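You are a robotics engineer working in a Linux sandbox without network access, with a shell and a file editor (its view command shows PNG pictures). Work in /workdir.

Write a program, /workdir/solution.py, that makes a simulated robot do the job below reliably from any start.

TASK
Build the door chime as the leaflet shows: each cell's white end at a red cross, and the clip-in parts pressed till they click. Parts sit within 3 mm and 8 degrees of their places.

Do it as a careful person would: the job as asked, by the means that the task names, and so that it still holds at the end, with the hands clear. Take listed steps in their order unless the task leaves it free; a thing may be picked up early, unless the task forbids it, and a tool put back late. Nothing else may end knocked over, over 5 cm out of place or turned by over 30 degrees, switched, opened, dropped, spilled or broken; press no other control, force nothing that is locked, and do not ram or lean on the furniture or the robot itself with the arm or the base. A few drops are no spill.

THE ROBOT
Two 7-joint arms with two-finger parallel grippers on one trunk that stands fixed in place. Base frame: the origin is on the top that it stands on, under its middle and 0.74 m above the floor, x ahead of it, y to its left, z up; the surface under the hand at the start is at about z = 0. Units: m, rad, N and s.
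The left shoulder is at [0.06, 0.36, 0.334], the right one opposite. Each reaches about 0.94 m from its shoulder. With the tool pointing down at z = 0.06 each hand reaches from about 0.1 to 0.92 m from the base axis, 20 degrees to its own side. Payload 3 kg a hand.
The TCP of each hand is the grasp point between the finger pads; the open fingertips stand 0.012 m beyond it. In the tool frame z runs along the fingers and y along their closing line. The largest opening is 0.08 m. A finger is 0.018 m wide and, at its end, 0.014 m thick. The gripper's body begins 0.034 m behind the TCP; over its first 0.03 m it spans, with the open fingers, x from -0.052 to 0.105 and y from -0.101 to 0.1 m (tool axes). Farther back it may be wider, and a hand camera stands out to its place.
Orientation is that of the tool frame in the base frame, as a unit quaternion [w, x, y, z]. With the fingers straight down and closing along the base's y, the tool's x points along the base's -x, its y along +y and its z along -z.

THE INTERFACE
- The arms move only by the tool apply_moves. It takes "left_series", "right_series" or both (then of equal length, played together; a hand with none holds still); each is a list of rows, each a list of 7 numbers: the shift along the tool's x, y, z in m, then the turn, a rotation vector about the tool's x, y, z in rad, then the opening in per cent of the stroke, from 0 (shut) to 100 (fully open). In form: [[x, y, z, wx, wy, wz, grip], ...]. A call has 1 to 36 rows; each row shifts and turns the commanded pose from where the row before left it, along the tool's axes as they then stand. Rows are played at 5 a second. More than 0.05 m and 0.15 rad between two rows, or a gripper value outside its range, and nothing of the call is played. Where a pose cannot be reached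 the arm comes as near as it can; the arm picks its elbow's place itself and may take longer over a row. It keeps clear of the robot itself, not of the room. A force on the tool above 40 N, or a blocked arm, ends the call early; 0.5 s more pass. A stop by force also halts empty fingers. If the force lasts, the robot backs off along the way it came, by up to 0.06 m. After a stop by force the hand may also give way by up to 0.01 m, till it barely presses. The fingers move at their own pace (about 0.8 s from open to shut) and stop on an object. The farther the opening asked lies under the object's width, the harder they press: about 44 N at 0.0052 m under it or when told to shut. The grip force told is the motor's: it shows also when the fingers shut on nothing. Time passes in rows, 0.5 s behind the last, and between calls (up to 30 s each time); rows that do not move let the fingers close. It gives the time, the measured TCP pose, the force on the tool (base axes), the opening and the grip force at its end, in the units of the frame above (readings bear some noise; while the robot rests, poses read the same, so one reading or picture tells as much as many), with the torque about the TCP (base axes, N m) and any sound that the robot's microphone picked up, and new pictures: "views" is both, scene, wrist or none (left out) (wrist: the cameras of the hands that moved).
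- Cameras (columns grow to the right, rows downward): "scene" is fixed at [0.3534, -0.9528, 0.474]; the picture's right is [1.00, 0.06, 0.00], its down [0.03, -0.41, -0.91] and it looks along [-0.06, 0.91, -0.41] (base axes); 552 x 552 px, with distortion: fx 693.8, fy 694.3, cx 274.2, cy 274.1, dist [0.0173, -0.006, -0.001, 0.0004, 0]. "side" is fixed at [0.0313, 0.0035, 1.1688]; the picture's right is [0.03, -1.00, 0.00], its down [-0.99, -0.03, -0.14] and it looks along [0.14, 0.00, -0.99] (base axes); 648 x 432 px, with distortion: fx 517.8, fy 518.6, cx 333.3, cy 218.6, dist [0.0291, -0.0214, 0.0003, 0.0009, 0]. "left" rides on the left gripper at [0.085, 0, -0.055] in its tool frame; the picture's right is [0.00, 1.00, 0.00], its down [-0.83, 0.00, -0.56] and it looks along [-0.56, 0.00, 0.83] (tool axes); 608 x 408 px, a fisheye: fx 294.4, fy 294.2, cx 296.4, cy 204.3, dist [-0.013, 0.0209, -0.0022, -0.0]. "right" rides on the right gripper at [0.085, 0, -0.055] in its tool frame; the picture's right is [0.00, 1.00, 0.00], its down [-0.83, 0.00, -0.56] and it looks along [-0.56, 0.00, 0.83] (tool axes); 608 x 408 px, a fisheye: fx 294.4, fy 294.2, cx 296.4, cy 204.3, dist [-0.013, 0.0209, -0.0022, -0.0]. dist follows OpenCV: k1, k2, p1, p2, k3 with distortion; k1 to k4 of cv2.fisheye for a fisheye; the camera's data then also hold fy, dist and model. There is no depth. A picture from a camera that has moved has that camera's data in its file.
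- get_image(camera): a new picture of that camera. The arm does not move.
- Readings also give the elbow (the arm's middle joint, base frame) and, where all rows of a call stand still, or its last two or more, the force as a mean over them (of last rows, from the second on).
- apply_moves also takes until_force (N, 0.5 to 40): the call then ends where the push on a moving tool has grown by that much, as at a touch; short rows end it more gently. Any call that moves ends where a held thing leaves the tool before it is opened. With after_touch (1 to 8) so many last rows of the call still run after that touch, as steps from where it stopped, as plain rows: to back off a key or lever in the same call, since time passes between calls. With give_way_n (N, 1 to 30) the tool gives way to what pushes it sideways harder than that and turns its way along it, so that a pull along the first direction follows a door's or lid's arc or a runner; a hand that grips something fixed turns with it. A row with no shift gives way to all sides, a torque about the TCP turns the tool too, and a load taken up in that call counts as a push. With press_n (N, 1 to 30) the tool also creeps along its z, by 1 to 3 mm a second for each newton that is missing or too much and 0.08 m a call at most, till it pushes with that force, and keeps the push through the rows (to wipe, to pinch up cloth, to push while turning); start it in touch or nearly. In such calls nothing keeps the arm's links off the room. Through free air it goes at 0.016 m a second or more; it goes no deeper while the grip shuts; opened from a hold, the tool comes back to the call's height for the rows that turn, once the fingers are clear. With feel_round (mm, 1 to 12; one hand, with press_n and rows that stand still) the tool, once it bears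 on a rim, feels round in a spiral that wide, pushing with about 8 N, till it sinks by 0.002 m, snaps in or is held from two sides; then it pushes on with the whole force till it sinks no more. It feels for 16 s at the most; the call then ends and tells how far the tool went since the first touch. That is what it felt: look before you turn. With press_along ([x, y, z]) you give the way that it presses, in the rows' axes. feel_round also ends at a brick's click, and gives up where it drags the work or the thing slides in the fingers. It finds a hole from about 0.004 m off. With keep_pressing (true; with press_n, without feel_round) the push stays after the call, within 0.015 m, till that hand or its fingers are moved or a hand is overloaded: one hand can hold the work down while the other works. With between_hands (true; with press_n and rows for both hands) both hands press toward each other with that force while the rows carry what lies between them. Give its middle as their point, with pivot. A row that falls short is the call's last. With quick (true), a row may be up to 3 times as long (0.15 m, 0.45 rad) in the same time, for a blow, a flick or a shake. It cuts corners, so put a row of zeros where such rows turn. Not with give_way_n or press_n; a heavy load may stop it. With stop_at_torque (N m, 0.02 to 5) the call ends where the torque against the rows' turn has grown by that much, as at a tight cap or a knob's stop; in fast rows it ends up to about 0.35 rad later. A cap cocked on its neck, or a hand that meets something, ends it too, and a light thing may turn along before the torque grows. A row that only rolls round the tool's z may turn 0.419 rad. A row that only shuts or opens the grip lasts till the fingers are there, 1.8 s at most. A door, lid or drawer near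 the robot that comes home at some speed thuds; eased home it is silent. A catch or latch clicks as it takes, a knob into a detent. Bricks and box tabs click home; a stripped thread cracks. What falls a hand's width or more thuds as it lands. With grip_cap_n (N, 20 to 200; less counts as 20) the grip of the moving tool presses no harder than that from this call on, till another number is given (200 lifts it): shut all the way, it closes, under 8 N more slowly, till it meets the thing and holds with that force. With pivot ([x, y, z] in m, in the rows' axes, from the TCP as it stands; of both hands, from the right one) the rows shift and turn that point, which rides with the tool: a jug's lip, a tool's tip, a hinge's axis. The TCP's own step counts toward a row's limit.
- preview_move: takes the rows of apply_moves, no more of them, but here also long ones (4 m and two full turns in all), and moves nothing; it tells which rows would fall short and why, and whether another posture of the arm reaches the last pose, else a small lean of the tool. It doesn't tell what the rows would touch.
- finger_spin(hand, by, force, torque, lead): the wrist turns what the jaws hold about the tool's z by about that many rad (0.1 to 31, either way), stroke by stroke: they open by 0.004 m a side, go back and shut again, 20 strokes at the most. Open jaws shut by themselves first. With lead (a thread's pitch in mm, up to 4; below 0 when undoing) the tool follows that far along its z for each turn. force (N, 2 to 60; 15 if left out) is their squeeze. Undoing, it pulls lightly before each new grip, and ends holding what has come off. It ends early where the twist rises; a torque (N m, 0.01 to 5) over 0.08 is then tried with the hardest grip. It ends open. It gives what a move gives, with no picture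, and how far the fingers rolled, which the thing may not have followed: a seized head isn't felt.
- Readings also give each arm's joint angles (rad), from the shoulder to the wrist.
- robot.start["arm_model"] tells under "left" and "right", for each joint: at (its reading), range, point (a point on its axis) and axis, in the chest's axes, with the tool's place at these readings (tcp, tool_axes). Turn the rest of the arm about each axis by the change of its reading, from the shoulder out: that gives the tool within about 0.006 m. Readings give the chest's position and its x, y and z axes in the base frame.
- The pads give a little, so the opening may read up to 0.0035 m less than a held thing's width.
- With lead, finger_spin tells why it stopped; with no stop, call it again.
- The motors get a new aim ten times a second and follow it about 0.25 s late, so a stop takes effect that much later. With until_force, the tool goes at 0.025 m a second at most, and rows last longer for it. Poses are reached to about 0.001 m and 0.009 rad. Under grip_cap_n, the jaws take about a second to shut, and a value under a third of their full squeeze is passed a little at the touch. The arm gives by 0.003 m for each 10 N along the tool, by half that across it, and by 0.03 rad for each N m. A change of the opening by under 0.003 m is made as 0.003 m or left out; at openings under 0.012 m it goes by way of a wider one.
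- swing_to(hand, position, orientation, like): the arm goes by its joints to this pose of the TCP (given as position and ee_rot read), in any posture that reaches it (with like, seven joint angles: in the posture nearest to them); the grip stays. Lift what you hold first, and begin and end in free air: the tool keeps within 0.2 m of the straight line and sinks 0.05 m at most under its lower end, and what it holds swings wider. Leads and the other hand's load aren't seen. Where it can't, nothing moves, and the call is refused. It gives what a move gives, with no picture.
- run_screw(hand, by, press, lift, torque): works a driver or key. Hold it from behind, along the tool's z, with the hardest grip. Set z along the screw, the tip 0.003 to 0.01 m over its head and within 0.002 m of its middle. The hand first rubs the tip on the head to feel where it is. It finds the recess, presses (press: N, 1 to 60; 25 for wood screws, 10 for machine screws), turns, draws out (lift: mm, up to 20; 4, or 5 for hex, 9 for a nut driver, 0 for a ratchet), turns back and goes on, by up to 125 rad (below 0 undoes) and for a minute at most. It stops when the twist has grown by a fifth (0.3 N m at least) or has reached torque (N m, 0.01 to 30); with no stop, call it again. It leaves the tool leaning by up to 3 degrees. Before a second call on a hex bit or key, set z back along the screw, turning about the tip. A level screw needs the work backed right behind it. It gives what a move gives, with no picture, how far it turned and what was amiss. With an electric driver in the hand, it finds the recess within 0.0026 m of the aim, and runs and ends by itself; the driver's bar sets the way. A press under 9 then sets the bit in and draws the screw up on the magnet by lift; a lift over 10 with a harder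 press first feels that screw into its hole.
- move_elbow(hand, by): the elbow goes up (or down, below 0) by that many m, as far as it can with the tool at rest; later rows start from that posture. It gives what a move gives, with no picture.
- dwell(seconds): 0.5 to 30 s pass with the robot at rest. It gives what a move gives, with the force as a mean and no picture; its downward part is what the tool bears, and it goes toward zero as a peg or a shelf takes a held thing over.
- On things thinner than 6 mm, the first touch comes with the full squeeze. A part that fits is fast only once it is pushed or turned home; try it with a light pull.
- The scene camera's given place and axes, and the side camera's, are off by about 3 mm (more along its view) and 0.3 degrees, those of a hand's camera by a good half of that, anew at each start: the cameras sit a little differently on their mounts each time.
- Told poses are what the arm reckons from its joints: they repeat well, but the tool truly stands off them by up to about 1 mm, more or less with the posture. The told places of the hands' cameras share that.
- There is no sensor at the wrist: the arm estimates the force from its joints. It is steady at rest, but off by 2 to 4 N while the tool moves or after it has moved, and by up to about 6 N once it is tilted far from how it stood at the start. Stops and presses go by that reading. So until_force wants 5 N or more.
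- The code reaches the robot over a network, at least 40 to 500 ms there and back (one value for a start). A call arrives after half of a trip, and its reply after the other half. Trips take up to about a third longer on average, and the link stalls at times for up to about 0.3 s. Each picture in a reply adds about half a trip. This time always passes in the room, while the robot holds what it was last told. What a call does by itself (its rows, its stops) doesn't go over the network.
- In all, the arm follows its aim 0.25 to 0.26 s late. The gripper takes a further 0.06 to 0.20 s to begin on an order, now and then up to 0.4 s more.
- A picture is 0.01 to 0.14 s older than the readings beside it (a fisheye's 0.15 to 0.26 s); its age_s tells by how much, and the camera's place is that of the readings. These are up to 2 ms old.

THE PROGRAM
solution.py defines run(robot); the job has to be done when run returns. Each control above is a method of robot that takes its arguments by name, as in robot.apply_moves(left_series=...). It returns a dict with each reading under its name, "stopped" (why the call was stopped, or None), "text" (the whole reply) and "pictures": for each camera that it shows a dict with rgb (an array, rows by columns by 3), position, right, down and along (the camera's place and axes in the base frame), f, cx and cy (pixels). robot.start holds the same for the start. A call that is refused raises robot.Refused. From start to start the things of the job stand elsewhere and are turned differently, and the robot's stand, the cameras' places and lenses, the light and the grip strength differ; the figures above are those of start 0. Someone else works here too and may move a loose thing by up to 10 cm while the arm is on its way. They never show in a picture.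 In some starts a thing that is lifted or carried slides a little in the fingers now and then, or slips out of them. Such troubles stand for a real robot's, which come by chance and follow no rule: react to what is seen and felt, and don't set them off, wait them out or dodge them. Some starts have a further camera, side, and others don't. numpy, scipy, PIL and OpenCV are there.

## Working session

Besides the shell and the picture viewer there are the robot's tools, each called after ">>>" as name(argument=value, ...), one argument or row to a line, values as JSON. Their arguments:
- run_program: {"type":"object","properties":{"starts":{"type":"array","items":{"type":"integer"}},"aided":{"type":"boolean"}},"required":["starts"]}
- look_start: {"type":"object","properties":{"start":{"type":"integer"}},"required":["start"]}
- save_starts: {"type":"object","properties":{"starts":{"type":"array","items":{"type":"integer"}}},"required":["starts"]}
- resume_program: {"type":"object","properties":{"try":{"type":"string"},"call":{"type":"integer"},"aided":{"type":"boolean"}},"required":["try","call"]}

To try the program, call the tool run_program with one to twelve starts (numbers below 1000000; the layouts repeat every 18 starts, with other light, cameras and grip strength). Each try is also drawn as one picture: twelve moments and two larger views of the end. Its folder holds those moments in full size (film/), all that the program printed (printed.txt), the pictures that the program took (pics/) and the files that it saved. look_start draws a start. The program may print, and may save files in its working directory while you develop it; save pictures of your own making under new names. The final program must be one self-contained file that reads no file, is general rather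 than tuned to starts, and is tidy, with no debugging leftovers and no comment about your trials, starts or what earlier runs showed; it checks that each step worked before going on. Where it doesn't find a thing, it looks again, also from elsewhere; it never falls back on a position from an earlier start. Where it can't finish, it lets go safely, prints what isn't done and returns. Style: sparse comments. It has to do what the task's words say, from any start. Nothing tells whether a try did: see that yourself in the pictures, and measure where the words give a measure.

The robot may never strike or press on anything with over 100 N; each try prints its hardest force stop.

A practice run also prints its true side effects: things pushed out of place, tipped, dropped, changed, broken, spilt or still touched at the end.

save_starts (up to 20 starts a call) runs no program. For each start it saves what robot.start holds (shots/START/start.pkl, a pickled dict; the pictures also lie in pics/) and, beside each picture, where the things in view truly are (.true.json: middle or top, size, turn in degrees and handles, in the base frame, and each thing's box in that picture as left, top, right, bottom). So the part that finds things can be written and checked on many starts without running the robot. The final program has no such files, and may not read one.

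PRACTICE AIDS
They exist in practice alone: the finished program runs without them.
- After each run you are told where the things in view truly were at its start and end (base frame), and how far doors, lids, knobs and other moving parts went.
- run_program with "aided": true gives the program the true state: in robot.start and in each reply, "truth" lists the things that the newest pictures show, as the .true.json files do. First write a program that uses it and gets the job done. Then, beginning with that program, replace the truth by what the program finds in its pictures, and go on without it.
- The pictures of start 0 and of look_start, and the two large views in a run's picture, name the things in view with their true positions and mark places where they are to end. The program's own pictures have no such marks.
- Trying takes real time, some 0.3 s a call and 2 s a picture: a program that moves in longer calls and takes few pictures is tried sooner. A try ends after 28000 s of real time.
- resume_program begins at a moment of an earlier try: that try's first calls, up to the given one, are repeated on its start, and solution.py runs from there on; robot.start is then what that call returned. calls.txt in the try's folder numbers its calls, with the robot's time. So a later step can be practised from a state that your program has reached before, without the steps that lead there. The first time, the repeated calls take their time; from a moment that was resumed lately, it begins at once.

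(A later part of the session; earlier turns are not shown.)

View /workdir/v/a.png

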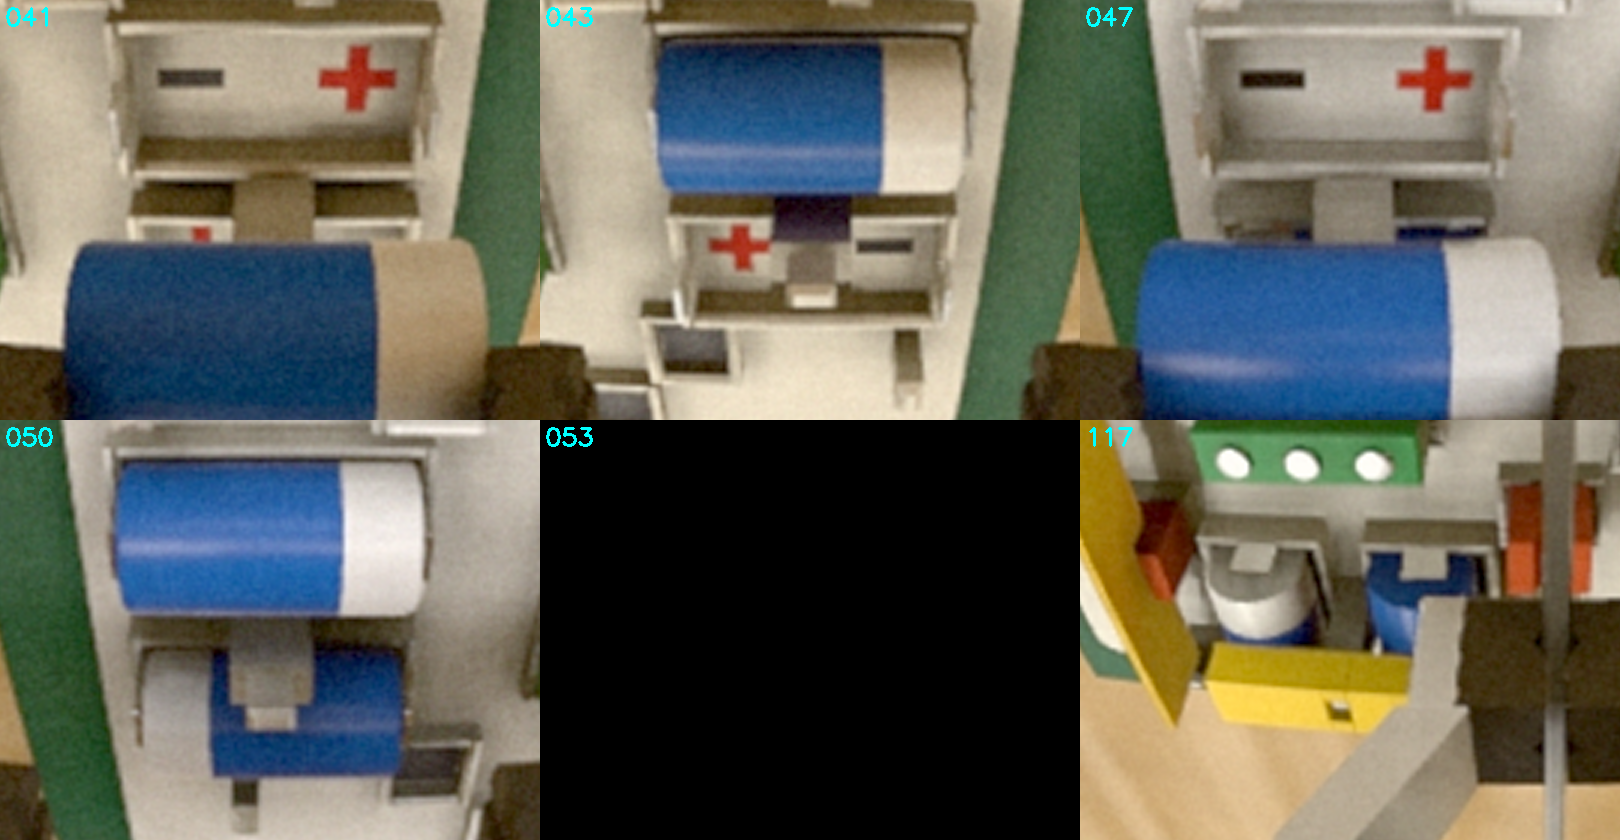

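```bash
cd /workdir && ls runs/022_start5[59]/noway*; W=200 ./lg.sh runs/022_start59/log.txt | grep -v "^ *[0-9.]* *\. swing" | awk '/PRINT/{n++} n>=1' | grep -v "plate \[\|hold \[\|at part\|width\|push \|touch r" | cut -c1-190 | head -120
```

```text
runs/022_start55/noway0174.pkl
runs/022_start55/noway0248.pkl
runs/022_start55/noway0790.pkl
runs/022_start55/noway0836.pkl
runs/022_start59/noway0152.pkl
runs/022_start59/noway0314.pkl
runs/022_start59/noway0633.pkl
runs/022_start59/noway1035.pkl
runs/022_start59/noway1116.pkl
runs/022_start59/noway1176.pkl
runs/022_start59/noway1266.pkl
runs/022_start59/noway1399.pkl
runs/022_start59/noway1478.pkl
runs/022_start59/noway1562.pkl
runs/022_start59/noway1696.pkl
runs/022_start59/noway1771.pkl
runs/022_start59/noway1772.pkl
 152.6 PRINT the left arm stopped: stopped (left hand): the held thing left the tool; the commanded pose is now the measured one; trying again
 216.9 inspect coil <coil (1 0 0) 0.871 0.163 1 False>   [v027] r
 216.9 move coil right (146.5 123.7 12.0 mm) (1 0 0) -> (258.1 -74.1 12.0 mm) (1 0 0) False
 221.7 locate [-0.4 0.7 -0.0 mm | 0.0 -0.0 -0.1 deg] 0.752   [v028] r
 231.3 put [0.5 0.1 0.5 mm | 0.1 0.0 -0.3 deg]   [v029] r
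 233.0 move coil right (250.5 -59.9 12.0 mm) (1 0 0) -> (250.0 -60.0 0.0 mm) (0 0 1) False
 239.4 locate [-0.1 0.5 0.0 mm | 0.0 0.0 0.0 deg] 0.953   [v030] r
 261.5 put [-0.8 -0.3 0.1 mm | 0.3 0.1 -0.2 deg]
 263.1 move coil left (249.2 -60.2 16.2 mm) (0 0 1) -> (344.6 298.7 7.0 mm) (0 0 1) True
 275.7 locate [-0.9 0.5 0.0 mm | -0.0 0.0 0.4 deg] 0.929   [v032] l
 290.8    refused left [1.56, 0.96, -1.78, -2.94, 0.87, 2.15, -0.37] [1.99, 0.96, -1.95, -2.96, 1.09, 2.1, -0.95] it found no way there; nothing moved
 290.8    refused left [1.56, 0.96, -1.78, -2.94, 0.87, 2.15, -0.37] [1.78, 0.96, -1.87, -2.95, 0.98, 2.12, -0.66] it found no way there; nothing moved
 290.8    refused left [1.56, 0.96, -1.78, -2.94, 0.87, 2.15, -0.37] [1.7, 0.96, -1.84, -2.95, 0.94, 2.13, -0.56] it found no way there; nothing moved
 293.4    refused left [1.62, 1.2, -2.23, -2.78, 0.53, 1.71, -0.41] [1.99, 0.96, -1.95, -2.96, 1.09, 2.1, -0.95] it found no way there; nothing moved
 294.7    refused left [1.8, 1.09, -2.08, -2.87, 0.82, 1.9, -0.68] [1.99, 0.96, -1.95, -2.96, 1.09, 2.1, -0.95] it found no way there; nothing moved
 295.9    refused left [1.9, 1.02, -2.02, -2.91, 0.95, 2.0, -0.81] [1.99, 0.96, -1.95, -2.96, 1.09, 2.1, -0.95] it found no way there; nothing moved
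 304.0    refused left [1.27, 0.97, -2.02, -2.49, 0.62, 1.95, -1.08] [1.99, 0.96, -1.95, -2.96, 1.09, 2.1, -0.95] it found no way there; nothing moved
 305.6    refused left [1.63, 0.96, -1.98, -2.72, 0.85, 2.03, -1.01] [1.99, 0.96, -1.95, -2.96, 1.09, 2.1, -0.95] it found no way there; nothing moved
 306.8    refused left [1.81, 0.96, -1.96, -2.84, 0.97, 2.06, -0.98] [1.99, 0.96, -1.95, -2.96, 1.09, 2.1, -0.95] it found no way there; nothing moved
 311.5    refused left [1.77, 0.27, -1.92, -2.69, 0.7, 2.03, -0.95] [1.99, 0.96, -1.95, -2.96, 1.09, 2.1, -0.95] it found no way there; nothing moved
 313.1    refused left [1.87, 0.64, -1.92, -2.82, 0.91, 2.05, -0.96] [1.99, 0.96, -1.95, -2.96, 1.09, 2.1, -0.95] it found no way there; nothing moved
 314.3    refused left [1.93, 0.82, -1.93, -2.89, 1.01, 2.06, -0.96] [1.99, 0.96, -1.95, -2.96, 1.09, 2.1, -0.95] it found no way there; nothing moved
 314.3     ! swing_clear raised no way for the left arm
 314.3     noway goals 1 [1.93, 0.82, -1.93, -2.89, 1.01, 2.06, -0.96] (350.2 317.6 157.8 mm)
 314.3     ! travel raised no way for the left arm
 314.3 PRINT no way for the left arm; trying again
 325.2 put [-0.1 0.1 0.5 mm | 0.1 -0.0 -0.1 deg]
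 329.9 inspect coil <coil (0 0 1) 0.825 0.173 1 False>   [v036] l
 329.9 move coil right (249.6 -60.5 16.3 mm) (0 0 1) -> (344.6 298.7 7.0 mm) (0 0 1) True
 343.3 locate [0.3 -0.2 0.0 mm | 0.0 -0.0 0.2 deg] 0.935   [v037] r
 356.3    stop: stopped in row 9 (right hand): the held thing left the tool; the commanded pose is now the measured one | F [-0.1, 0.3, 1.7] z 49.1 w 0.0
 356.3 PRINT the coil has slipped out of the fingers; trying again
 381.5 inspect coil <coil (1 0 0) 0.77 0.127 0.428 True>   [v041] r
 384.3 inspect coil <coil (1 0 0) 0.753 0.118 0.216 True>   [v042] r
 384.3 move coil right (343.7 276.2 22.7 mm) (1 0 0) -> (270.0 -43.8 12.0 mm) (1 0 0) False
 387.3 locate [-0.2 -0.0 -2.1 mm | -4.8 -0.3 -0.9 deg] 0.867   [v043] r
 399.5 put [0.5 0.4 0.8 mm | -0.1 -0.2 -0.2 deg]
 401.1 move coil left (270.6 -59.6 12.0 mm) (1 0 0) -> (270.0 -60.0 0.0 mm) (0 0 1) False
 416.6 locate [0.4 2.7 0.0 mm | -0.0 -0.0 -1.0 deg] 0.76   [v045] l
 431.7 put [-0.3 -0.3 -0.8 mm | -0.3 -0.1 0.2 deg]   [v046] l
 433.4 move coil right (269.7 -60.4 16.2 mm) (0 0 1) -> (344.6 298.5 7.0 mm) (0 0 1) True
 445.2 locate [1.0 0.0 0.0 mm | 0.0 -0.0 0.0 deg] 0.889   [v047] r
 451.0    stop: stopped in row 3 (right hand): the held thing left the tool; the commanded pose is now the measured one | F [-0.4, -0.4, -0.9] z 74.3 w 0.0
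 451.0 PRINT the right arm stopped: stopped in row 3 (right hand): the held thing left the tool; the commanded pose is now the measured one; trying again
 456.5 inspect coil <coil (1 0 0) 0.915 0.185 1 False>   [v050] r
 456.5 move coil left (220.7 -61.1 12.0 mm) (1 0 0) -> (250.0 -60.0 0.0 mm) (0 0 1) False
 470.5 locate [0.1 2.4 0.0 mm | -0.0 0.0 -0.2 deg] 0.935   [v051] l
 480.4    stop: stopped in row 17 (left hand): the held thing left the tool; the commanded pose is now the measured one | F [0.2, 1.9, -0.7] z 78.1 w 4.4
 480.4     ! travel raised the left arm stopped: stopped in row 17 (left hand): the held thing left the tool; the commanded pose is now the measured one
 480.4 PRINT the left arm stopped: stopped in row 17 (left hand): the held thing left the tool; the commanded pose is now the measured one; trying again
 486.1 inspect coil <coil (1 0 0) 0.86 0.225 1 False>   [v053] l
 486.1 move coil left (261.4 26.1 12.0 mm) (1 0 0) -> (250.0 -60.0 0.0 mm) (0 0 1) False
 491.0 locate [0.9 1.4 0.0 mm | -0.0 0.0 -0.4 deg] 0.861   [v054] l
 505.9 put [-0.7 0.3 0.4 mm | -0.3 -0.0 0.3 deg]   [v055] l
 507.5 move coil right (249.3 -59.8 16.2 mm) (0 0 1) -> (344.6 298.5 7.0 mm) (0 0 1) True
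 523.1 locate [0.1 -1.5 0.0 mm | -0.0 0.0 0.0 deg] 0.93   [v056] r
 551.1    stop: None | heard: snap | F [-5.6, -14.8, 30.5] z 30.2 w 21.8
 556.0 inspect coil <coil (0 0 1) 0.771 0.122 1 False>   [v059] r
 556.0 move coil right (192.4 257.7 16.3 mm) (0 0 1) -> (250.0 -60.0 0.0 mm) (0 0 1) False
 567.2 locate [-1.9 1.8 0.0 mm | 0.0 0.0 -0.0 deg] 0.881   [v060] r
 578.0 put [0.3 0.6 0.6 mm | 0.4 -0.1 0.1 deg]
 579.7 move coil left (250.3 -59.4 16.2 mm) (0 0 1) -> (345.5 246.0 7.0 mm) (0 0 1) True
 596.6 locate [2.2 -0.1 0.0 mm | -0.0 -0.0 -0.2 deg] 0.916   [v062] l
 614.7    refused left [1.3, 0.62, -1.36, -2.63, 0.8, 2.18, 1.24] [1.73, 1.02, -1.87, -2.91, 1.15, 2.04, 1.97] it found no way there; nothing moved
 616.1    refused left [1.51, 0.82, -1.61, -2.77, 0.98, 2.11, 1.6] [1.73, 1.02, -1.87, -2.91, 1.15, 2.04, 1.97] it found no way there; nothing moved
 617.3    refused left [1.62, 0.93, -1.74, -2.84, 1.08, 2.07, 1.79] [1.73, 1.02, -1.87, -2.91, 1.15, 2.04, 1.97] it found no way there; nothing moved
 619.9    refused left [1.72, 1.12, -2.2, -2.7, 0.73, 1.67, 1.85] [1.73, 1.02, -1.87, -2.91, 1.15, 2.04, 1.97] it found no way there; nothing moved
 619.9    refused left [1.72, 1.12, -2.2, -2.7, 0.73, 1.67, 1.85] [1.73, 1.02, -1.87, -2.91, 1.15, 2.04, 1.97] it found no way there; nothing moved
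 621.2    refused left [1.74, 1.05, -2.04, -2.8, 0.92, 1.87, 1.92] [1.73, 1.02, -1.87, -2.91, 1.15, 2.04, 1.97] it found no way there; nothing moved
 625.3    refused left [1.33, 1.2, -1.92, -2.78, 0.84, 1.68, 1.74] [1.73, 1.02, -1.87, -2.91, 1.15, 2.04, 1.97] it found no way there; nothing moved
 625.3    refused left [1.33, 1.2, -1.92, -2.78, 0.84, 1.68, 1.74] [1.73, 1.02, -1.87, -2.91, 1.15, 2.04, 1.97] it found no way there; nothing moved
 626.7    refused left [1.52, 1.12, -1.89, -2.84, 1.0, 1.85, 1.85] [1.73, 1.02, -1.87, -2.91, 1.15, 2.04, 1.97] it found no way there; nothing moved
 630.8    refused left [1.77, 0.73, -2.14, -2.52, 0.33, 1.81, 1.96] [1.73, 1.02, -1.87, -2.91, 1.15, 2.04, 1.97] it found no way there; nothing moved
 632.3    refused left [1.74, 0.89, -2.0, -2.71, 0.75, 1.92, 1.96] [1.73, 1.02, -1.87, -2.91, 1.15, 2.04, 1.97] it found no way there; nothing moved
 633.5    refused left [1.74, 0.94, -1.94, -2.81, 0.94, 1.99, 1.98] [1.73, 1.02, -1.87, -2.91, 1.15, 2.04, 1.97] it found no way there; nothing moved
 633.5     ! swing_clear raised no way for the left arm
 633.5     noway goals 1 [1.74, 0.94, -1.94, -2.81, 0.94, 1.99, 1.98] (363.3 258.6 193.6 mm)
 633.5     ! travel raised no way for the left arm
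 633.5 PRINT no way for the left arm; trying again
 646.2 put [0.6 -0.2 1.3 mm | 0.3 0.1 0.1 deg]
 651.1 inspect coil <coil (0 0 1) 0.936 0.165 0.764 False>   [v066] l
 651.1 move coil left (247.1 -52.0 16.3 mm) (0 0 1) -> (345.5 246.0 7.0 mm) (0 0 1) True
 653.4 locate [0.0 -0.4 0.0 mm | -0.0 -0.0 0.1 deg] 0.954   [v067] l
 683.9 inspect terminal block <terminal block (1 0 0) 0.918 0.166 0.132 False>   [v070] r
 683.9 move terminal block right (529.9 -99.6 7.0 mm) (1 0 0) -> (495.5 -310.5 7.0 mm) (1 0 0) False
 693.4 locate [-0.5 0.3 0.0 mm | -0.0 0.0 -0.5 deg] 0.841   [v071] r
 703.4 put [-0.6 0.9 0.3 mm | 0.3 0.1 -0.0 deg]   [v072] r
 705.1 move terminal block right (489.4 -319.0 7.0 mm) (1 0 0) -> (490.0 -320.0 0.0 mm) (0 0 1) False
 708.0 locate [0.8 0.2 0.0 mm | -0.0 0.0 0.0 deg] 0.885   [v073] r
 721.9 put [0.2 0.4 0.1 mm | 0.4 0.1 -0.2 deg]   [v074] r
 723.5 move terminal block right (490.1 -319.5 11.0 mm) (0 0 1) -> (344.3 201.1 7.0 mm) (0 0 1) True
 726.7 locate [0.3 -0.3 0.0 mm | -0.0 -0.0 0.2 deg] 1   [v075] r
 749.2 inspect cell <cell (0 0 1) 0.921 0.138 1 False>   [v078] r
 749.2 move cell left (471.3 -83.2 16.9 mm) (0 0 1) -> (364.5 137.1 7.0 mm) (0 0 1) True
 763.4 locate [-0.8 1.1 0.0 mm | 0.0 0.0 0.2 deg] 0.965   [v079] l
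 780.1    stop: stopped in row 7 (left hand): the force on the tool passed its limit at 40 N (the readings are from after the stop); the commanded pose is now the measured one | F [-1.4, -0.
 793.0    stop: stopped in row 8 (left hand): the force on the tool passed its limit at 40 N (the readings are from after the stop); the commanded pose is now the measured one | F [-0.9, -0.
 800.2 locate [-0.6 -0.5 0.0 mm | 0.0 0.0 -0.3 deg] 0.82   [v087] l
 802.0 inspect cell <cell (0 0 1) 0.939 0.129 1 False>   [v088] l
 802.0 move cell left (470.4 3.9 16.9 mm) (0 0 1) -> (322.2 137.2 7.0 mm) (0 0 1) True
 803.4 locate [-0.6 0.5 0.0 mm | 0.0 -0.0 0.9 deg] 0.891   [v089] l
 825.6 locate [-1.6 0.3 0.0 mm | -0.0 -0.0 0.4 deg] 0.786   [v093] l
 835.5 inspect strap <strap (0 0 1) 1 0.164 0.37 False>   [v094] r
 835.5 move strap left (394.8 -172.9 6.0 mm) (0 0 1) -> (343.5 137.2 34.0 mm) (0 0 1) True
 847.2 locate [-0.0 -0.1 0.0 mm | -0.0 -0.0 -0.1 deg] 1   [v095] l
 870.3 inspect long resonator <long resonator (0 1 0) 0.895 0.231 0.103 False>   [v098] l
 870.3 move long resonator left (153.3 535.8 10.1 mm) (0 1 0) -> (281.5 705.3 42.0 mm) (-1 -0 -0) False
 877.9 locate [0.6 0.1 0.0 mm | 0.0 0.0 -0.2 deg] 0.742   [v099] l
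 891.1 put [0.6 0.6 0.6 mm | -0.1 0.0 0.2 deg]   [v100] l
 893.2 move long resonator left (290.6 720.6 42.0 mm) (-1 -0 -0) -> (290.0 720.0 0.0 mm) (0 0 1) False
 896.1 locate [0.8 -0.4 0.0 mm | -0.0 0.0 2.7 deg] 0.746   [v101] l
 907.6 put [-0.6 0.2 -0.3 mm | -0.0 0.0 0.0 deg]   [v102] l
 909.2 move long resonator left (289.4 720.2 17.0 mm) (0 0 1) -> (267.0 220.2 7.0 mm) (0 0 1) True
 914.0 locate [-0.2 -0.2 0.0 mm | 0.0 0.0 -0.4 deg] 0.984   [v103] l
 926.8    refused left [1.8, 0.11, -1.54, -2.57, 1.02, 3.1, -1.41] [1.73, -0.02, -1.84, -2.62, 1.92, 3.32, -1.59] it found no way there; nothing moved
 956.6 inspect short resonator <short resonator (0 1 0) 0.972 0.394 0.165 False>   [v107] l
 956.6 move short resonator left (285.4 443.2 10.1 mm) (0 1 0) -> (301.5 685.3 31.0 mm) (-1 -0 -0) False
 960.1 locate [-0.0 0.2 0.0 mm | 0.0 0.0 -0.2 deg] 0.973   [v108] l
 971.8 put [-0.1 0.5 0.9 mm | -0.2 -0.0 -0.2 deg]   [v109] l
 973.4 move short resonator left (309.9 700.4 31.0 mm) (-1 -0 -0) -> (290.0 720.0 0.0 mm) (0 0 1) False
```

```bash
cd /workdir && W=200 ./lg.sh runs/022_start59/log.txt | grep -v "^ *[0-9.]* *\. swing" | awk '$1>990' | grep -v "plate \[\|hold \[\|at part\|width\|push \|touch r\|locate\|raised" | sed 's/it found no way there; nothing moved/NWT/' | awk '/refused/{k=$11$12$13$14; if(k==last) next; last=k} {print}' | cut -c1-170 | head -60; echo; W=200 ./lg.sh runs/022_start55/log.txt | grep "refused\|noway\|PRINT\|move " | sed 's/it found no way there; nothing moved/NWT/' | awk '/refused/{k=$11$12$13$14; if(k==last) next; last=k} {print}' | cut -c1-150 | head -60
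```

```text
 991.7 put [-0.5 -0.7 0.5 mm | 0.1 0.0 0.1 deg]   [v111] l
 993.8 move short resonator left (289.5 719.3 17.0 mm) (0 0 1) -> (421.5 219.1 7.0 mm) (0 0 1) True
1022.2 inspect bar mount <bar mount (1 0 0) 1 0.321 0.111 False>   [v116] l
1022.2 move bar mount left (497.8 295.8 8.0 mm) (1 0 0) -> (320.0 705.8 8.0 mm) (1 0 0) False
1035.3    stop: stopped (left hand): the held thing left the tool; the commanded pose is now the measured one | heard: thud | F [-0.7, -0.6, -1.2] z 185.7 w 0.0
1035.3     noway goals 17 [0.19, -0.07, -0.21, -2.58, -0.03, 2.51, 2.65] (501.5 350.3 185.7 mm)
1035.3 PRINT the left arm stopped: stopped (left hand): the held thing left the tool; the commanded pose is now the measured one; trying again
1039.5 inspect bar mount <bar mount (1 0 0) 0.95 0.29 0.147 False>   [v119] l
1039.5 move bar mount left (502.1 348.3 8.0 mm) (1 0 0) -> (320.0 694.2 8.0 mm) (1 0 0) False
1053.1 put [1.0 -0.4 1.1 mm | 0.1 0.0 0.3 deg]   [v121] l
1054.8 move bar mount left (331.0 699.6 8.0 mm) (1 0 0) -> (330.0 700.0 0.0 mm) (0 0 1) False
1073.1 put [0.3 0.1 0.4 mm | 0.1 0.3 0.1 deg]   [v123] l
1074.7 move bar mount left (330.3 700.1 11.5 mm) (0 0 1) -> (293.9 164.4 7.0 mm) (0 0 1) True
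1093.9    refused left [0.85, 0.02, -1.02, -2.69, 0.84, 2.01, 0.81] [1.35, 0.54, -1.8, -2.69, 0.39, 2.13, 1.39] NWT
1096.8    refused left [1.34, 0.57, -1.78, -2.69, 0.43, 2.12, 1.36] [1.46, 0.92, -1.91, -2.92, 1.08, 2.14, 1.71] NWT
1116.8     noway goals 1 [1.46, 1.02, -2.01, -2.83, 0.88, 2.03, 1.73] (305.7 147.6 221.7 mm)
1116.8 PRINT no way for the left arm; trying again
1129.3 put [-0.5 0.1 0.5 mm | -0.0 0.4 0.0 deg]   [v126] l
1135.1 inspect bar mount <bar mount (0 0 1) 1 0.294 0.0777 False>   [v128] l
1135.1 move bar mount left (329.0 702.4 11.5 mm) (0 0 1) -> (293.9 164.4 7.0 mm) (0 0 1) True
1154.3    refused left [1.74, 0.86, -1.84, -2.83, 1.04, 2.15, -0.61] [1.44, 0.95, -1.89, -2.92, 1.11, 2.11, -1.45] NWT
1155.8    refused left [1.59, 0.9, -1.87, -2.87, 1.08, 2.13, -1.03] [1.52, 0.92, -1.88, -2.9, 1.09, 2.12, -1.24] NWT
1158.2    refused left [1.66, 1.1, -2.26, -2.73, 0.76, 1.75, -0.96] [1.44, 0.95, -1.89, -2.92, 1.11, 2.11, -1.45] NWT
1176.6     noway goals 1 [1.38, 0.81, -2.02, -2.89, 1.1, 1.97, -1.5] (298.4 177.5 172.0 mm)
1176.6 PRINT no way for the left arm; trying again
1192.1 put [0.7 0.4 0.5 mm | 0.3 -0.2 0.2 deg]   [v131] l
1197.2 inspect bar mount <bar mount (0 0 1) 1 0.271 0.0829 False>   [v133] l
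1197.2     . toward  cpu 12.7 True
1197.2     . toward  cpu 35.6 True
1197.2 move bar mount left (329.3 700.2 11.5 mm) (0 0 1) -> (293.9 164.4 7.0 mm) (0 0 1) True
1238.4    refused left [1.4, -0.14, -0.73, -2.57, -0.1, 1.93, 2.29] [1.71, 0.71, -1.58, -2.64, 0.64, 2.18, 1.88] NWT
1241.7    refused left [1.71, 0.73, -1.58, -2.64, 0.66, 2.17, 1.87] [1.43, 0.98, -1.88, -2.92, 1.13, 2.08, 1.67] NWT
1266.1     noway goals 1 [1.36, 1.06, -1.82, -2.79, 1.22, 2.1, 1.62] (353.6 141.1 195.7 mm)
1266.1 PRINT no way for the left arm; trying again
1277.5 put [0.1 -0.7 0.0 mm | -0.2 -0.0 -0.1 deg]   [v136] l
1283.5 inspect bar mount <bar mount (1 0 0) 0.9 0.346 0.0693 False>   [v138] l
1283.5     . toward  cpu 44.1 True
1283.5     . toward  cpu 54.9 True
1283.5 move bar mount left (398.1 570.3 8.0 mm) (1 0 0) -> (190.0 760.0 0.0 mm) (0 0 1) False
1327.7 put [-0.3 -0.4 -0.3 mm | -0.4 -0.2 -0.1 deg]   [v140] l
1329.3     . toward  cpu 7.3 True
1329.3     . toward  cpu 27.4 True
1329.3 move bar mount left (189.7 759.5 11.5 mm) (0 0 1) -> (293.9 164.4 7.0 mm) (0 0 1) True
1372.6    refused left [1.93, -0.18, -1.33, -2.62, -0.16, 2.43, 1.77] [1.69, 0.38, -1.61, -2.77, 0.47, 2.27, 1.73] NWT
1372.6    refused left [1.93, -0.18, -1.33, -2.62, -0.16, 2.43, 1.77] [1.77, 0.19, -1.52, -2.72, 0.26, 2.33, 1.74] NWT
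1379.3    refused left [1.51, 0.78, -1.79, -2.86, 0.92, 2.14, 1.69] [1.44, 0.94, -1.9, -2.92, 1.1, 2.11, 1.69] NWT
1399.5     noway goals 1 [1.4, 0.97, -1.77, -2.8, 1.0, 2.1, 1.7] (326.4 169.1 167.0 mm)
1399.5 PRINT no way for the left arm; trying again
1411.5 put [-0.2 0.2 0.7 mm | 0.1 0.2 -0.0 deg]   [v143] l
1416.3 inspect bar mount <bar mount (0 0 1) 1 0.243 0.103 False>   [v145] l
1416.3     . toward  cpu 7.87 True
1416.3     . toward  cpu 29.8 True
1416.3 move bar mount left (189.9 758.2 11.5 mm) (0 0 1) -> (293.9 164.4 7.0 mm) (0 0 1) True
1475.5    refused left [1.46, 1.11, -2.32, -2.63, 0.61, 1.6, 1.67] [1.09, 0.82, -2.05, -2.94, 1.22, 1.83, 0.87] NWT
1478.2     noway goals 1 [1.16, 0.93, -2.1, -2.86, 1.09, 1.74, 1.05] (263.8 143.8 203.8 mm)
1478.2 PRINT no way for the left arm; trying again
1490.5 put [-0.2 0.7 4.4 mm | 0.1 -0.1 -0.1 deg]
1495.4 inspect bar mount <bar mount (0 0 1) 1 0.244 0.145 False>   [v150] l
1495.4     . toward  cpu 8.24 True
1495.4     . toward  cpu 30 True

  87.5 move coil right (407.7 -128.1 12.0 mm) (1 0 0) -> (453.8 -260.0 12.0 mm) (1 0 0) False
 102.3 move coil right (469.6 -259.9 12.0 mm) (1 0 0) -> (470.0 -260.0 0.0 mm) (0 0 1) False
 121.4 move coil left (470.4 -259.8 16.2 mm) (0 0 1) -> (345.0 298.7 7.0 mm) (0 0 1) True
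 154.1    refused left [1.14, 0.58, -1.44, -2.52, 0.87, 2.05, 2.26] [1.98, 1.0, -1.93, -2.96, 1.11, 2.07, 2.18] NWT
 174.5    refused left [1.92, 0.99, -1.99, -2.86, 1.1, 1.94, 1.85] [1.95, 0.99, -1.96, -2.91, 1.11, 2.01, 2.02] NWT
 174.5     noway goals 1 [1.92, 0.99, -1.99, -2.86, 1.1, 1.94, 1.85] (375.6 315.3 196.7 mm)
 174.5 PRINT no way for the left arm; trying again
 204.5 move coil left (472.1 -260.2 16.2 mm) (0 0 1) -> (345.0 298.7 7.0 mm) (0 0 1) True
 228.5    refused left [1.18, 0.88, -1.57, -2.4, 0.87, 2.1, -0.83] [2.02, 0.92, -1.98, -2.96, 1.05, 2.14, -0.92] NWT
 248.9     noway goals 1 [1.9, 0.96, -2.0, -2.92, 0.98, 2.08, -0.93] (343.9 266.5 188.1 mm)
 248.9 PRINT no way for the left arm; trying again
 273.5 move coil right (472.8 -262.6 16.3 mm) (0 0 1) -> (345.0 298.7 7.0 mm) (0 0 1) True
 298.1 move coil right (351.4 5.0 12.0 mm) (1 0 0) -> (295.9 -51.9 12.0 mm) (1 0 0) False
 312.1 move coil right (309.6 -60.5 12.0 mm) (1 0 0) -> (310.0 -60.0 0.0 mm) (0 0 1) False
 328.1 move coil left (310.0 -59.7 16.2 mm) (0 0 1) -> (345.2 246.4 7.0 mm) (0 0 1) True
 367.6 move terminal block left (209.2 -227.5 7.0 mm) (1 0 0) -> (240.5 -54.5 7.0 mm) (1 0 0) False
 394.5 move terminal block left (249.7 -61.0 7.0 mm) (1 0 0) -> (250.0 -60.0 0.0 mm) (0 0 1) False
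 415.0 move terminal block left (250.4 -60.1 11.0 mm) (0 0 1) -> (345.6 201.1 7.0 mm) (0 0 1) True
 442.4 move cell left (470.3 3.9 16.9 mm) (0 0 1) -> (366.7 137.4 7.0 mm) (0 0 1) True
 470.9 move cell left (473.7 -82.1 16.9 mm) (0 0 1) -> (324.4 137.6 7.0 mm) (0 0 1) True
 516.7 move strap left (556.1 -80.5 6.0 mm) (0 0 1) -> (344.1 137.3 34.0 mm) (0 0 1) True
 556.8 move long resonator left (271.6 529.0 10.1 mm) (0 1 0) -> (150.0 763.0 42.0 mm) (-1 -0 -0) False
 573.4 move long resonator left (150.4 780.2 42.0 mm) (-1 -0 -0) -> (150.0 780.0 0.0 mm) (0 0 1) False
 591.6 move long resonator left (149.8 780.9 17.0 mm) (0 0 1) -> (268.3 221.4 7.0 mm) (0 0 1) True
 638.5 move short resonator right (386.0 466.6 10.0 mm) (0 1 0) -> (324.7 -68.5 31.0 mm) (1 0 0) False
 667.9 move short resonator right (310.3 -59.1 31.0 mm) (1 0 0) -> (310.0 -60.0 0.0 mm) (0 0 1) False
 687.0 move short resonator left (309.7 -59.9 17.0 mm) (0 0 1) -> (421.4 221.8 7.0 mm) (0 0 1) True
 718.6 move bar mount left (524.6 345.4 8.0 mm) (1 0 0) -> (315.8 -50.0 8.0 mm) (1 0 0) False
 738.6 move bar mount left (310.5 -60.1 8.0 mm) (1 0 0) -> (310.0 -60.0 0.0 mm) (0 0 1) False
 757.7 move bar mount left (310.4 -59.5 11.5 mm) (0 0 1) -> (293.3 166.1 7.0 mm) (0 0 1) True
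 770.7    refused left [0.6, 0.51, -1.33, -2.67, 0.59, 2.28, 1.09] [1.45, 0.96, -1.89, -2.92, 1.12, 2.1, 1.69] NWT
 790.5     noway goals 1 [1.39, 1.03, -2.0, -2.77, 1.03, 1.94, 1.68] (336.9 149.7 228.0 mm)
 790.5 PRINT no way for the left arm; trying again
 805.6 move bar mount left (311.4 -59.2 11.5 mm) (0 0 1) -> (293.3 166.1 7.0 mm) (0 0 1) True
 817.4    refused left [0.96, 0.64, -1.69, -2.66, 0.81, 2.27, -0.63] [1.48, 0.9, -1.93, -2.93, 1.07, 2.15, -1.42] NWT
 825.8    refused left [1.44, 1.08, -2.41, -2.57, 0.63, 1.59, -1.24] [0.59, 0.39, -1.74, -2.94, 0.99, 2.0, -1.46] NWT
 834.2    refused left [1.21, 0.31, -1.27, -2.16, 0.67, 1.69, -1.43] [1.48, 0.9, -1.93, -2.93, 1.07, 2.15, -1.42] NWT
 836.8     noway goals 1 [1.42, 0.72, -1.77, -2.74, 0.95, 2.06, -1.4] (360.1 221.7 149.8 mm)
 836.8 PRINT no way for the left arm; trying again
 850.1 move bar mount right (310.5 -58.8 11.5 mm) (0 0 1) -> (293.3 166.1 7.0 mm) (0 0 1) True
 899.3 move bar mount left (416.7 388.9 8.0 mm) (1 0 0) -> (164.2 790.0 8.0 mm) (1 0 0) False
 922.8 move bar mount left (170.0 780.1 8.0 mm) (1 0 0) -> (170.0 780.0 0.0 mm) (0 0 1) False
 955.7 move bar mount left (170.1 780.0 11.5 mm) (0 0 1) -> (295.7 275.8 7.0 mm) (0 0 1) True
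 974.5 PRINT the bar mount has slid in the fingers; trying again
 995.8 move bar mount left (169.0 779.9 11.5 mm) (0 0 1) -> (295.7 275.8 7.0 mm) (0 0 1) True
1038.7 move bar mount left (267.9 638.5 8.0 mm) (1 0 0) -> (290.0 720.0 0.0 mm) (0 0 1) False
1055.8 move bar mount left (290.0 719.8 11.5 mm) (0 0 1) -> (394.9 172.6 7.0 mm) (0 0 1) True
1096.2 move bar mount left (616.3 469.6 8.0 mm) (1 0 0) -> (324.2 710.0 8.0 mm) (1 0 0) False
1111.7 move bar mount left (330.2 700.2 8.0 mm) (1 0 0) -> (330.0 700.0 0.0 mm) (0 0 1) False
1129.4 move bar mount left (329.9 699.2 11.5 mm) (0 0 1) -> (394.4 267.7 7.0 mm) (0 0 1) True
1159.6 move long tone bar left (449.8 505.8 19.0 mm) (0 0 1) -> (294.1 220.2 18.0 mm) (0 0 1) True
1224.0 move short tone bar left (499.0 504.5 19.0 mm) (0 0 1) -> (392.5 220.9 18.0 mm) (0 0 1) True
1259.1 PRINT The door chime is built.
```

```bash
cd /workdir && cat src/d_arm.py; cat nw.py; grep -h refused runs/0*/log.txt | wc -l; grep -c refused runs/022*/log.txt
```

```text
# ---------------------------------------------------------------- the arms' kinematics

LINKS = [frame((length, -np.sin(twist) * offset, np.cos(twist) * offset), rot(twist * EX)) for length, offset, twist in zip(
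    (0, 0, 0, 0.0825, -0.0825, 0, 0.088), (0.334, 0, 0.316, 0, 0.384, 0, 0), np.array([0, -1, 1, 1, -1, 1, 1]) * np.pi / 2)]
FLANGE = frame((0, 0, 0.207), rot(np.pi * EZ))
ZERO = np.array([0, 0, 0, 0, 0, np.pi, 0])
STRETCHED = -0.65
DOWN = np.diag([-1.0, 1.0, -1.0])


def spun(angles):
    """Turns about z, as poses."""
    poses = np.zeros(np.shape(angles) + (4, 4)) + np.eye(4)
    poses[..., 0, 0] = poses[..., 1, 1] = np.cos(angles)
    poses[..., 1, 0], poses[..., 0, 1] = np.sin(angles), -np.sin(angles)
    return poses


def twist(angles):
    """Above 0 where the elbow is swung far out or the wrist is turned over."""
    return (np.abs(angles[..., [1, 2, 4]]) - (1.5, 1.6, 1.8)).max(-1)


class Chain:
    """One arm's joints. Angles are those of the link table; readings() gives them as the robot counts them."""

    def __init__(self, side, model):
        mirror = 1 if side == "right" else -1
        self.base = frame((0.06, -0.36 * mirror, 0))
        self.signs = np.array([mirror, 1, mirror, -1, mirror, -1, mirror])
        self.low, self.high = np.sort(self.angles(np.transpose(model["range"])), 0)
        self.high[3] = STRETCHED

    def angles(self, readings):
        return ZERO + self.signs * np.asarray(readings)

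    def readings(self, angles):
        return ((angles - ZERO) * self.signs).tolist()

    def links(self, angles):
        """The poses of the seven links and of the tool."""
        pose, poses, turns = self.base, [], spun(angles)
        for joint, link in enumerate(LINKS):
            pose = pose @ link @ turns[..., joint, :, :]
            poses.append(pose)
        return np.stack(poses + [pose @ FLANGE], -3)

    def slack(self, angles):
        return np.minimum(angles - self.low, self.high - angles).min(-1)

    def postures(self, tool, count=72):
        """All postures that reach a pose of the tool, sampled over the last joint."""
        q7 = np.tile(np.linspace(self.low[6], self.high[6], count), 2)
        wrist = inverse(self.base) @ tool @ inverse(FLANGE) @ spun(-q7) @ inverse(LINKS[6])
        back = np.einsum("nij,ni->nj", wrist[:, :3, :3], LINKS[0][:3, 3] - wrist[:, :3, 3])
        upper, fore = np.hypot(0.316, 0.0825), np.hypot(0.384, 0.0825)
        with np.errstate(invalid="ignore"):
            inner = np.arccos((upper ** 2 + fore ** 2 - np.sum(back ** 2, 1)) / (2 * upper * fore))
            q4 = inner - np.pi - np.arctan2(0.0825, 0.316) - np.arctan2(0.0825, 0.384)
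            forearm = LINKS[2] @ LINKS[3] @ spun(q4) @ LINKS[4]
            shoulder = -np.einsum("nij,ni->nj", forearm[:, :3, :3], forearm[:, :3, 3])
            q6 = np.arctan2(back[:, 0], back[:, 1]) + np.repeat([1, -1], count) * np.arccos(shoulder[:, 2] / np.hypot(*back.T[:2]))
        q6 = (q6 - self.low[5]) % (2 * np.pi) + self.low[5]
        seen = np.einsum("nij,nj->ni", (LINKS[5] @ spun(q6))[:, :3, :3], back) * shoulder[:, :1]
        q5 = -np.arctan2(seen[:, 1], seen[:, 0])
        rest = LINKS[3] @ spun(q4) @ LINKS[4] @ spun(q5) @ LINKS[5] @ spun(q6)
        axes = wrist[:, :3, :3] @ rest[:, :3, :3].transpose(0, 2, 1)
        angles = np.vstack([np.c_[np.arctan2(way * axes[:, 1, 2], way * axes[:, 0, 2]), way * np.arccos(np.clip(axes[:, 2, 2], -1, 1)),
                                  np.arctan2(way * axes[:, 2, 1], -way * axes[:, 2, 0]), q4, q5, q6, q7] for way in (1, -1)])
        return angles[self.slack(angles) > 0]

    def follow(self, angles, tool):
        """The nearest postures that reach a pose close by."""
        for _ in range(3):
            poses = self.links(angles)
            here, axes = poses[:, 7], poses[:, :7, :3, 2]
            slopes = np.concatenate([np.cross(axes, here[:, None, :3, 3] - poses[:, :7, :3, 3]), axes], 2)
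            miss = np.c_[tool[:3, 3] - here[:, :3, 3], 0.5 * np.cross(here[:, :3, :3], tool[None, :3, :3], axis=1).sum(2)]
            pull = np.linalg.solve(slopes.transpose(0, 2, 1) @ slopes + 1e-4 * np.eye(6), miss[..., None])
            angles = angles + (slopes @ pull)[..., 0]
        return angles
from dev import *
import glob,pickle,sys,time
st=pickle.load(open('shots/0/start.pkl','rb'))
def loadn(f):
    d=pickle.load(open(f,'rb')); ch=Chain(d['side'],st['arm_model'][d['side']])
    r=Room.__new__(Room); r.chain=ch; r.detail=Boxes(**d['room']['detail']); r.bulk=Boxes(**d['room']['bulk']); r.other=d['room']['other']
    return d,ch,r,[Boxes(**b) for b in d['boxes']]
if __name__=='__main__':
  for f in sorted(glob.glob('runs/017_*/noway*.pkl')+glob.glob('/tmp/fk/*/noway*.pkl')):
    d,ch,r,(hand,load)=loadn(f)
    a=d['angles']; print(f[-26:],d['side'],'pos',(d['pose'][:3,3]*1e3).round(),'q',a.round(2),'slack %.2f'%ch.slack(a),'armgap %.1f'%(1e3*r.arm_gaps(a[None],hand)[0]),'toolgap %.1f'%(1e3*r.tool_gaps(d['pose'][None],load)[0]),'goals',len(d['goals']))
    if len(d['goals']):
        g=np.array(d['goals'][:4]); T=ch.links(g)[:,7]
        print('      goal pos',(T[0,:3,3]*1e3).round(),'q',g[0].round(2),'armgap',(1e3*r.arm_gaps(g,hand)).round(1),'toolgap',(1e3*r.tool_gaps(T,load)).round(1))
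192
runs/022_start54/log.txt:0
runs/022_start55/log.txt:48
runs/022_start56/log.txt:1
runs/022_start57/log.txt:0
runs/022_start59/log.txt:124
runs/022_start61/log.txt:0
runs/022_start62/log.txt:4
runs/022_start65/log.txt:1
runs/022_start66/log.txt:0
runs/022_start68/log.txt:0
runs/022_start70/log.txt:0
runs/022_start71/log.txt:0
```

```bash
cd /workdir && grep -n swing runs/022_start59/calls.txt | head -5 | cut -c1-400; python - <<'E'
from dev import *
st=pickle.load(open('shots/0/start.pkl','rb'))
ch=Chain('left',st['arm_model']['left']); print(ch.low,ch.high); print(st['arm_model']['left']['range'])
E
ls runs/ | tr '\n' ' '
```

```text
3:3 5.0 s swing_to
8:8 15.4 s swing_to
9:9 17.3 s swing_to
18:18 49.7 s swing_to
19:19 51.6 s swing_to
[-2.86 -1.73 -2.86 -3.04 -2.86  0.02 -2.08] [ 2.86  1.73  2.86 -0.65  2.86  3.72  3.65]
[[-2.86234, 2.86234], [-1.72788, 1.72788], [-2.86234, 2.86234], [0.10472, 3.03687], [-2.86234, 2.86234], [-0.57596, 3.12414], [-3.64774, 2.07694]]
002_start10 003_start3 005_start3 006_start3 007_start3 008_start3 009_start3 010_start3 011_start0 011_start1 011_start10 011_start13 011_start15 011_start16 011_start2 011_start4 011_start5 011_start6 011_start7 011_start9 012_start0 012_start1 012_start2 012_start4 013_start0 014_start0 015_start1 015_start4 016_start1 017_start36 017_start37 017_start38 017_start39 018_start3 019_start3 020_start4 021_start0 021_start1 021_start10 021_start11 021_start16 021_start2 021_start3 021_start4 021_start5 021_start7 021_start8 021_start9 022_start54 022_start55 022_start56 022_start57 022_start59 022_start61 022_start62 022_start65 022_start66 022_start68 022_start70 022_start71 
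```

```bash
cd /workdir && export OMP_NUM_THREADS=1 && cat > x.py <<'E'
from dev import *
import re,glob
st=pickle.load(open('shots/0/start.pkl','rb'))
ch={s:Chain(s,st['arm_model'][s]) for s in ('left','right')}
R=[];OK=[]
for f in glob.glob('runs/0[12]*/log.txt'):
    prev=None
    for l in open(f):
        m=re.search(r'refused (\w+) (\[.*?\]) (\[.*?\]) (.*)',l)
        if m:
            a,b=np.array(eval(m[2])),np.array(eval(m[3])); R.append((f[5:16],m[1],a,b,m[4]))
def feat(side,q):
    c=ch[side]; L=c.links(q[None]); cen=spheres(L); inner=SPHERE_LINKS<=1
    own=(np.linalg.norm(cen[:, -10:, None] - cen[:, None, inner], axis=-1) - RADII[-10:, None] - RADII[inner]).min()
    local=(cen[:,inner]-L[:,None,7,:3,3])@L[:,7,:3,:3]
    tool=(hand_boxes(0.08).distances(local.reshape(-1,3)).min(1)-RADII[inner]).min()
    return 'q4 %.2f slack %.2f own %.0f tool %.0f tcp %s'%(q[3],c.slack(q),own*1e3,tool*1e3,(L[0,7,:3,3]*1e3).round())
seen=set()
for f,s,a,b,t in R:
    k=tuple(b.round(1))
    if k in seen: continue
    seen.add(k); print(f,s[0],'TO',feat(s,b),'| FROM',feat(s,a)[:36],'d %.2f'%np.abs(a-b).max(),t[:22])
E
python x.py | sort -k5,5n | cut -c1-170
```

```text
022_start55 l TO q4 -2.96 slack 0.08 own 47 tool 95 tcp [346. 299. 172.] | FROM q4 -2.40 slack 0.64 own 213 tool 229 d 0.84 it found no way there;
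022_start59 l TO q4 -2.96 slack 0.08 own 45 tool 127 tcp [343. 299. 169.] | FROM q4 -2.79 slack 0.25 own 91 tool 114  d 0.68 it found no way there;
022_start59 l TO q4 -2.96 slack 0.08 own 46 tool 93 tcp [344. 297. 170.] | FROM q4 -2.94 slack 0.10 own 47 tool 91 t d 0.58 it found no way there;
022_start59 l TO q4 -2.95 slack 0.09 own 45 tool 90 tcp [298. 220. 157.] | FROM q4 -2.94 slack 0.10 own 47 tool 91 t d 0.19 it found no way there;
022_start59 l TO q4 -2.95 slack 0.09 own 46 tool 89 tcp [314. 240. 160.] | FROM q4 -2.94 slack 0.10 own 47 tool 91 t d 0.29 it found no way there;
022_start55 l TO q4 -2.94 slack 0.10 own 46 tool 73 tcp [178. 185.  92.] | FROM q4 -2.57 slack 0.45 own 192 tool 127 d 0.85 it found no way there;
022_start59 l TO q4 -2.94 slack 0.10 own 57 tool 67 tcp [244. 147. 166.] | FROM q4 -2.63 slack 0.41 own 151 tool 90  d 0.80 it found no way there;
020_start4/ l TO q4 -2.93 slack 0.11 own 51 tool 143 tcp [359. 391. 156.] | FROM q4 -2.72 slack 0.32 own 113 tool 192 d 0.81 it found no way there;
022_start55 l TO q4 -2.93 slack 0.11 own 54 tool 98 tcp [292. 167. 168.] | FROM q4 -2.66 slack 0.38 own 133 tool 166 d 0.79 it found no way there;
022_start59 l TO q4 -2.93 slack 0.11 own 55 tool 117 tcp [295. 165. 165.] | FROM q4 -2.68 slack 0.36 own 137 tool 125 d 0.63 it found no way there;
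022_start59 l TO q4 -2.92 slack 0.12 own 56 tool 96 tcp [291. 165. 167.] | FROM q4 -2.64 slack 0.40 own 138 tool 166 d 0.47 it found no way there;
022_start59 l TO q4 -2.92 slack 0.12 own 56 tool 98 tcp [291. 164. 167.] | FROM q4 -2.86 slack 0.18 own 71 tool 104  d 0.18 it found no way there;
022_start59 l TO q4 -2.92 slack 0.12 own 56 tool 98 tcp [292. 164. 167.] | FROM q4 -2.83 slack 0.21 own 82 tool 121  d 0.84 it found no way there;
022_start59 l TO q4 -2.92 slack 0.12 own 57 tool 100 tcp [294. 164. 169.] | FROM q4 -2.69 slack 0.35 own 125 tool 129 d 0.65 it found no way there;
022_start55 l TO q4 -2.91 slack 0.13 own 62 tool 122 tcp [360. 307. 182.] | FROM q4 -2.86 slack 0.18 own 78 tool 115  d 0.17 it found no way there;
022_start59 l TO q4 -2.91 slack 0.13 own 57 tool 110 tcp [294. 166. 164.] | FROM q4 -2.74 slack 0.30 own 107 tool 164 d 0.82 it found no way there;
022_start59 l TO q4 -2.91 slack 0.13 own 58 tool 122 tcp [343. 246. 170.] | FROM q4 -2.63 slack 0.41 own 144 tool 158 d 0.73 it found no way there;
020_start4/ l TO q4 -2.90 slack 0.14 own 60 tool 138 tcp [356. 351. 165.] | FROM q4 -2.86 slack 0.18 own 73 tool 134  d 0.16 it found no way there;
022_start59 l TO q4 -2.90 slack 0.14 own 62 tool 117 tcp [315. 187. 165.] | FROM q4 -2.87 slack 0.17 own 71 tool 113  d 0.21 it found no way there;
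020_start4/ l TO q4 -2.88 slack 0.16 own 65 tool 153 tcp [366. 358. 143.] | FROM q4 -2.83 slack 0.21 own 79 tool 164  d 0.20 it found no way there;
022_start59 l TO q4 -2.88 slack 0.16 own 64 tool 104 tcp [295. 164. 164.] | FROM q4 -2.71 slack 0.33 own 130 tool 153 d 0.75 it found no way there;
022_start59 l TO q4 -2.87 slack 0.17 own 69 tool 134 tcp [304. 184. 154.] | FROM q4 -2.82 slack 0.22 own 84 tool 151  d 0.21 it found no way there;
022_start59 l TO q4 -2.77 slack 0.27 own 97 tool 121 tcp [353. 341. 106.] | FROM q4 -2.62 slack 0.42 own 147 tool 180 d 0.63 it found no way there;
022_start59 l TO q4 -2.72 slack 0.32 own 113 tool 137 tcp [373. 419. 106.] | FROM q4 -2.62 slack 0.42 own 147 tool 180 d 0.42 it found no way there;
022_start59 l TO q4 -2.69 slack 0.35 own 125 tool 130 tcp [326. 171. 163.] | FROM q4 -2.69 slack 0.35 own 138 tool 147 d 0.78 it found no way there;
022_start62 r TO q4 -2.68 slack 0.24 own 146 tool 229 tcp [ 476. -255.  145.] | FROM q4 -2.64 slack 0.40 own 189 tool 300 d 0.80 it found no way there;
021_start8/ r TO q4 -2.65 slack 0.39 own 68 tool 232 tcp [ 436. -113.  165.] | FROM q4 -2.63 slack 0.41 own 140 tool 239 d 0.82 it found no way there;
022_start59 l TO q4 -2.64 slack 0.40 own 138 tool 166 tcp [415. 334. 142.] | FROM q4 -2.57 slack 0.47 own 192 tool 171 d 0.85 it found no way there;
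022_start59 l TO q4 -2.62 slack 0.40 own 133 tool 199 tcp [447. 204. 170.] | FROM q4 -2.57 slack 0.47 own 160 tool 259 d 0.90 it found no way there;
022_start62 r TO q4 -2.59 slack 0.38 own 119 tool 236 tcp [ 402. -153.  137.] | FROM q4 -2.66 slack 0.38 own 108 tool 300 d 0.89 it found no way there;
022_start56 r TO q4 -2.58 slack 0.33 own 125 tool 220 tcp [ 380. -150.  134.] | FROM q4 -2.63 slack 0.41 own 110 tool 285 d 0.76 it found no way there;
022_start62 r TO q4 -2.58 slack 0.35 own 151 tool 197 tcp [ 455. -328.  143.] | FROM q4 -2.59 slack 0.45 own 197 tool 265 d 0.68 it found no way there;
022_start65 r TO q4 -2.53 slack 0.37 own 194 tool 233 tcp [ 464. -269.  135.] | FROM q4 -2.58 slack 0.46 own 230 tool 274 d 0.66 it found no way there;
022_start59 l TO q4 -2.51 slack 0.50 own 127 tool 107 tcp [ -5.  63. 453.] | FROM q4 -2.41 slack 0.23 own 172 tool 117 d 0.80 it found no way there;
021_start9/ r TO q4 -2.47 slack 0.57 own 153 tool 338 tcp [516. -46. 444.] | FROM q4 -2.38 slack 0.54 own 159 tool 333 d 0.88 it found no way there;
022_start62 r TO q4 -2.47 slack 0.10 own 146 tool 313 tcp [293.  82. 130.] | FROM q4 -2.49 slack 0.55 own 157 tool 347 d 0.72 it found no way there;
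022_start59 l TO q4 -2.46 slack 0.38 own 140 tool 101 tcp [-46.  89. 485.] | FROM q4 -2.41 slack 0.23 own 172 tool 117 d 0.45 it found no way there;
```

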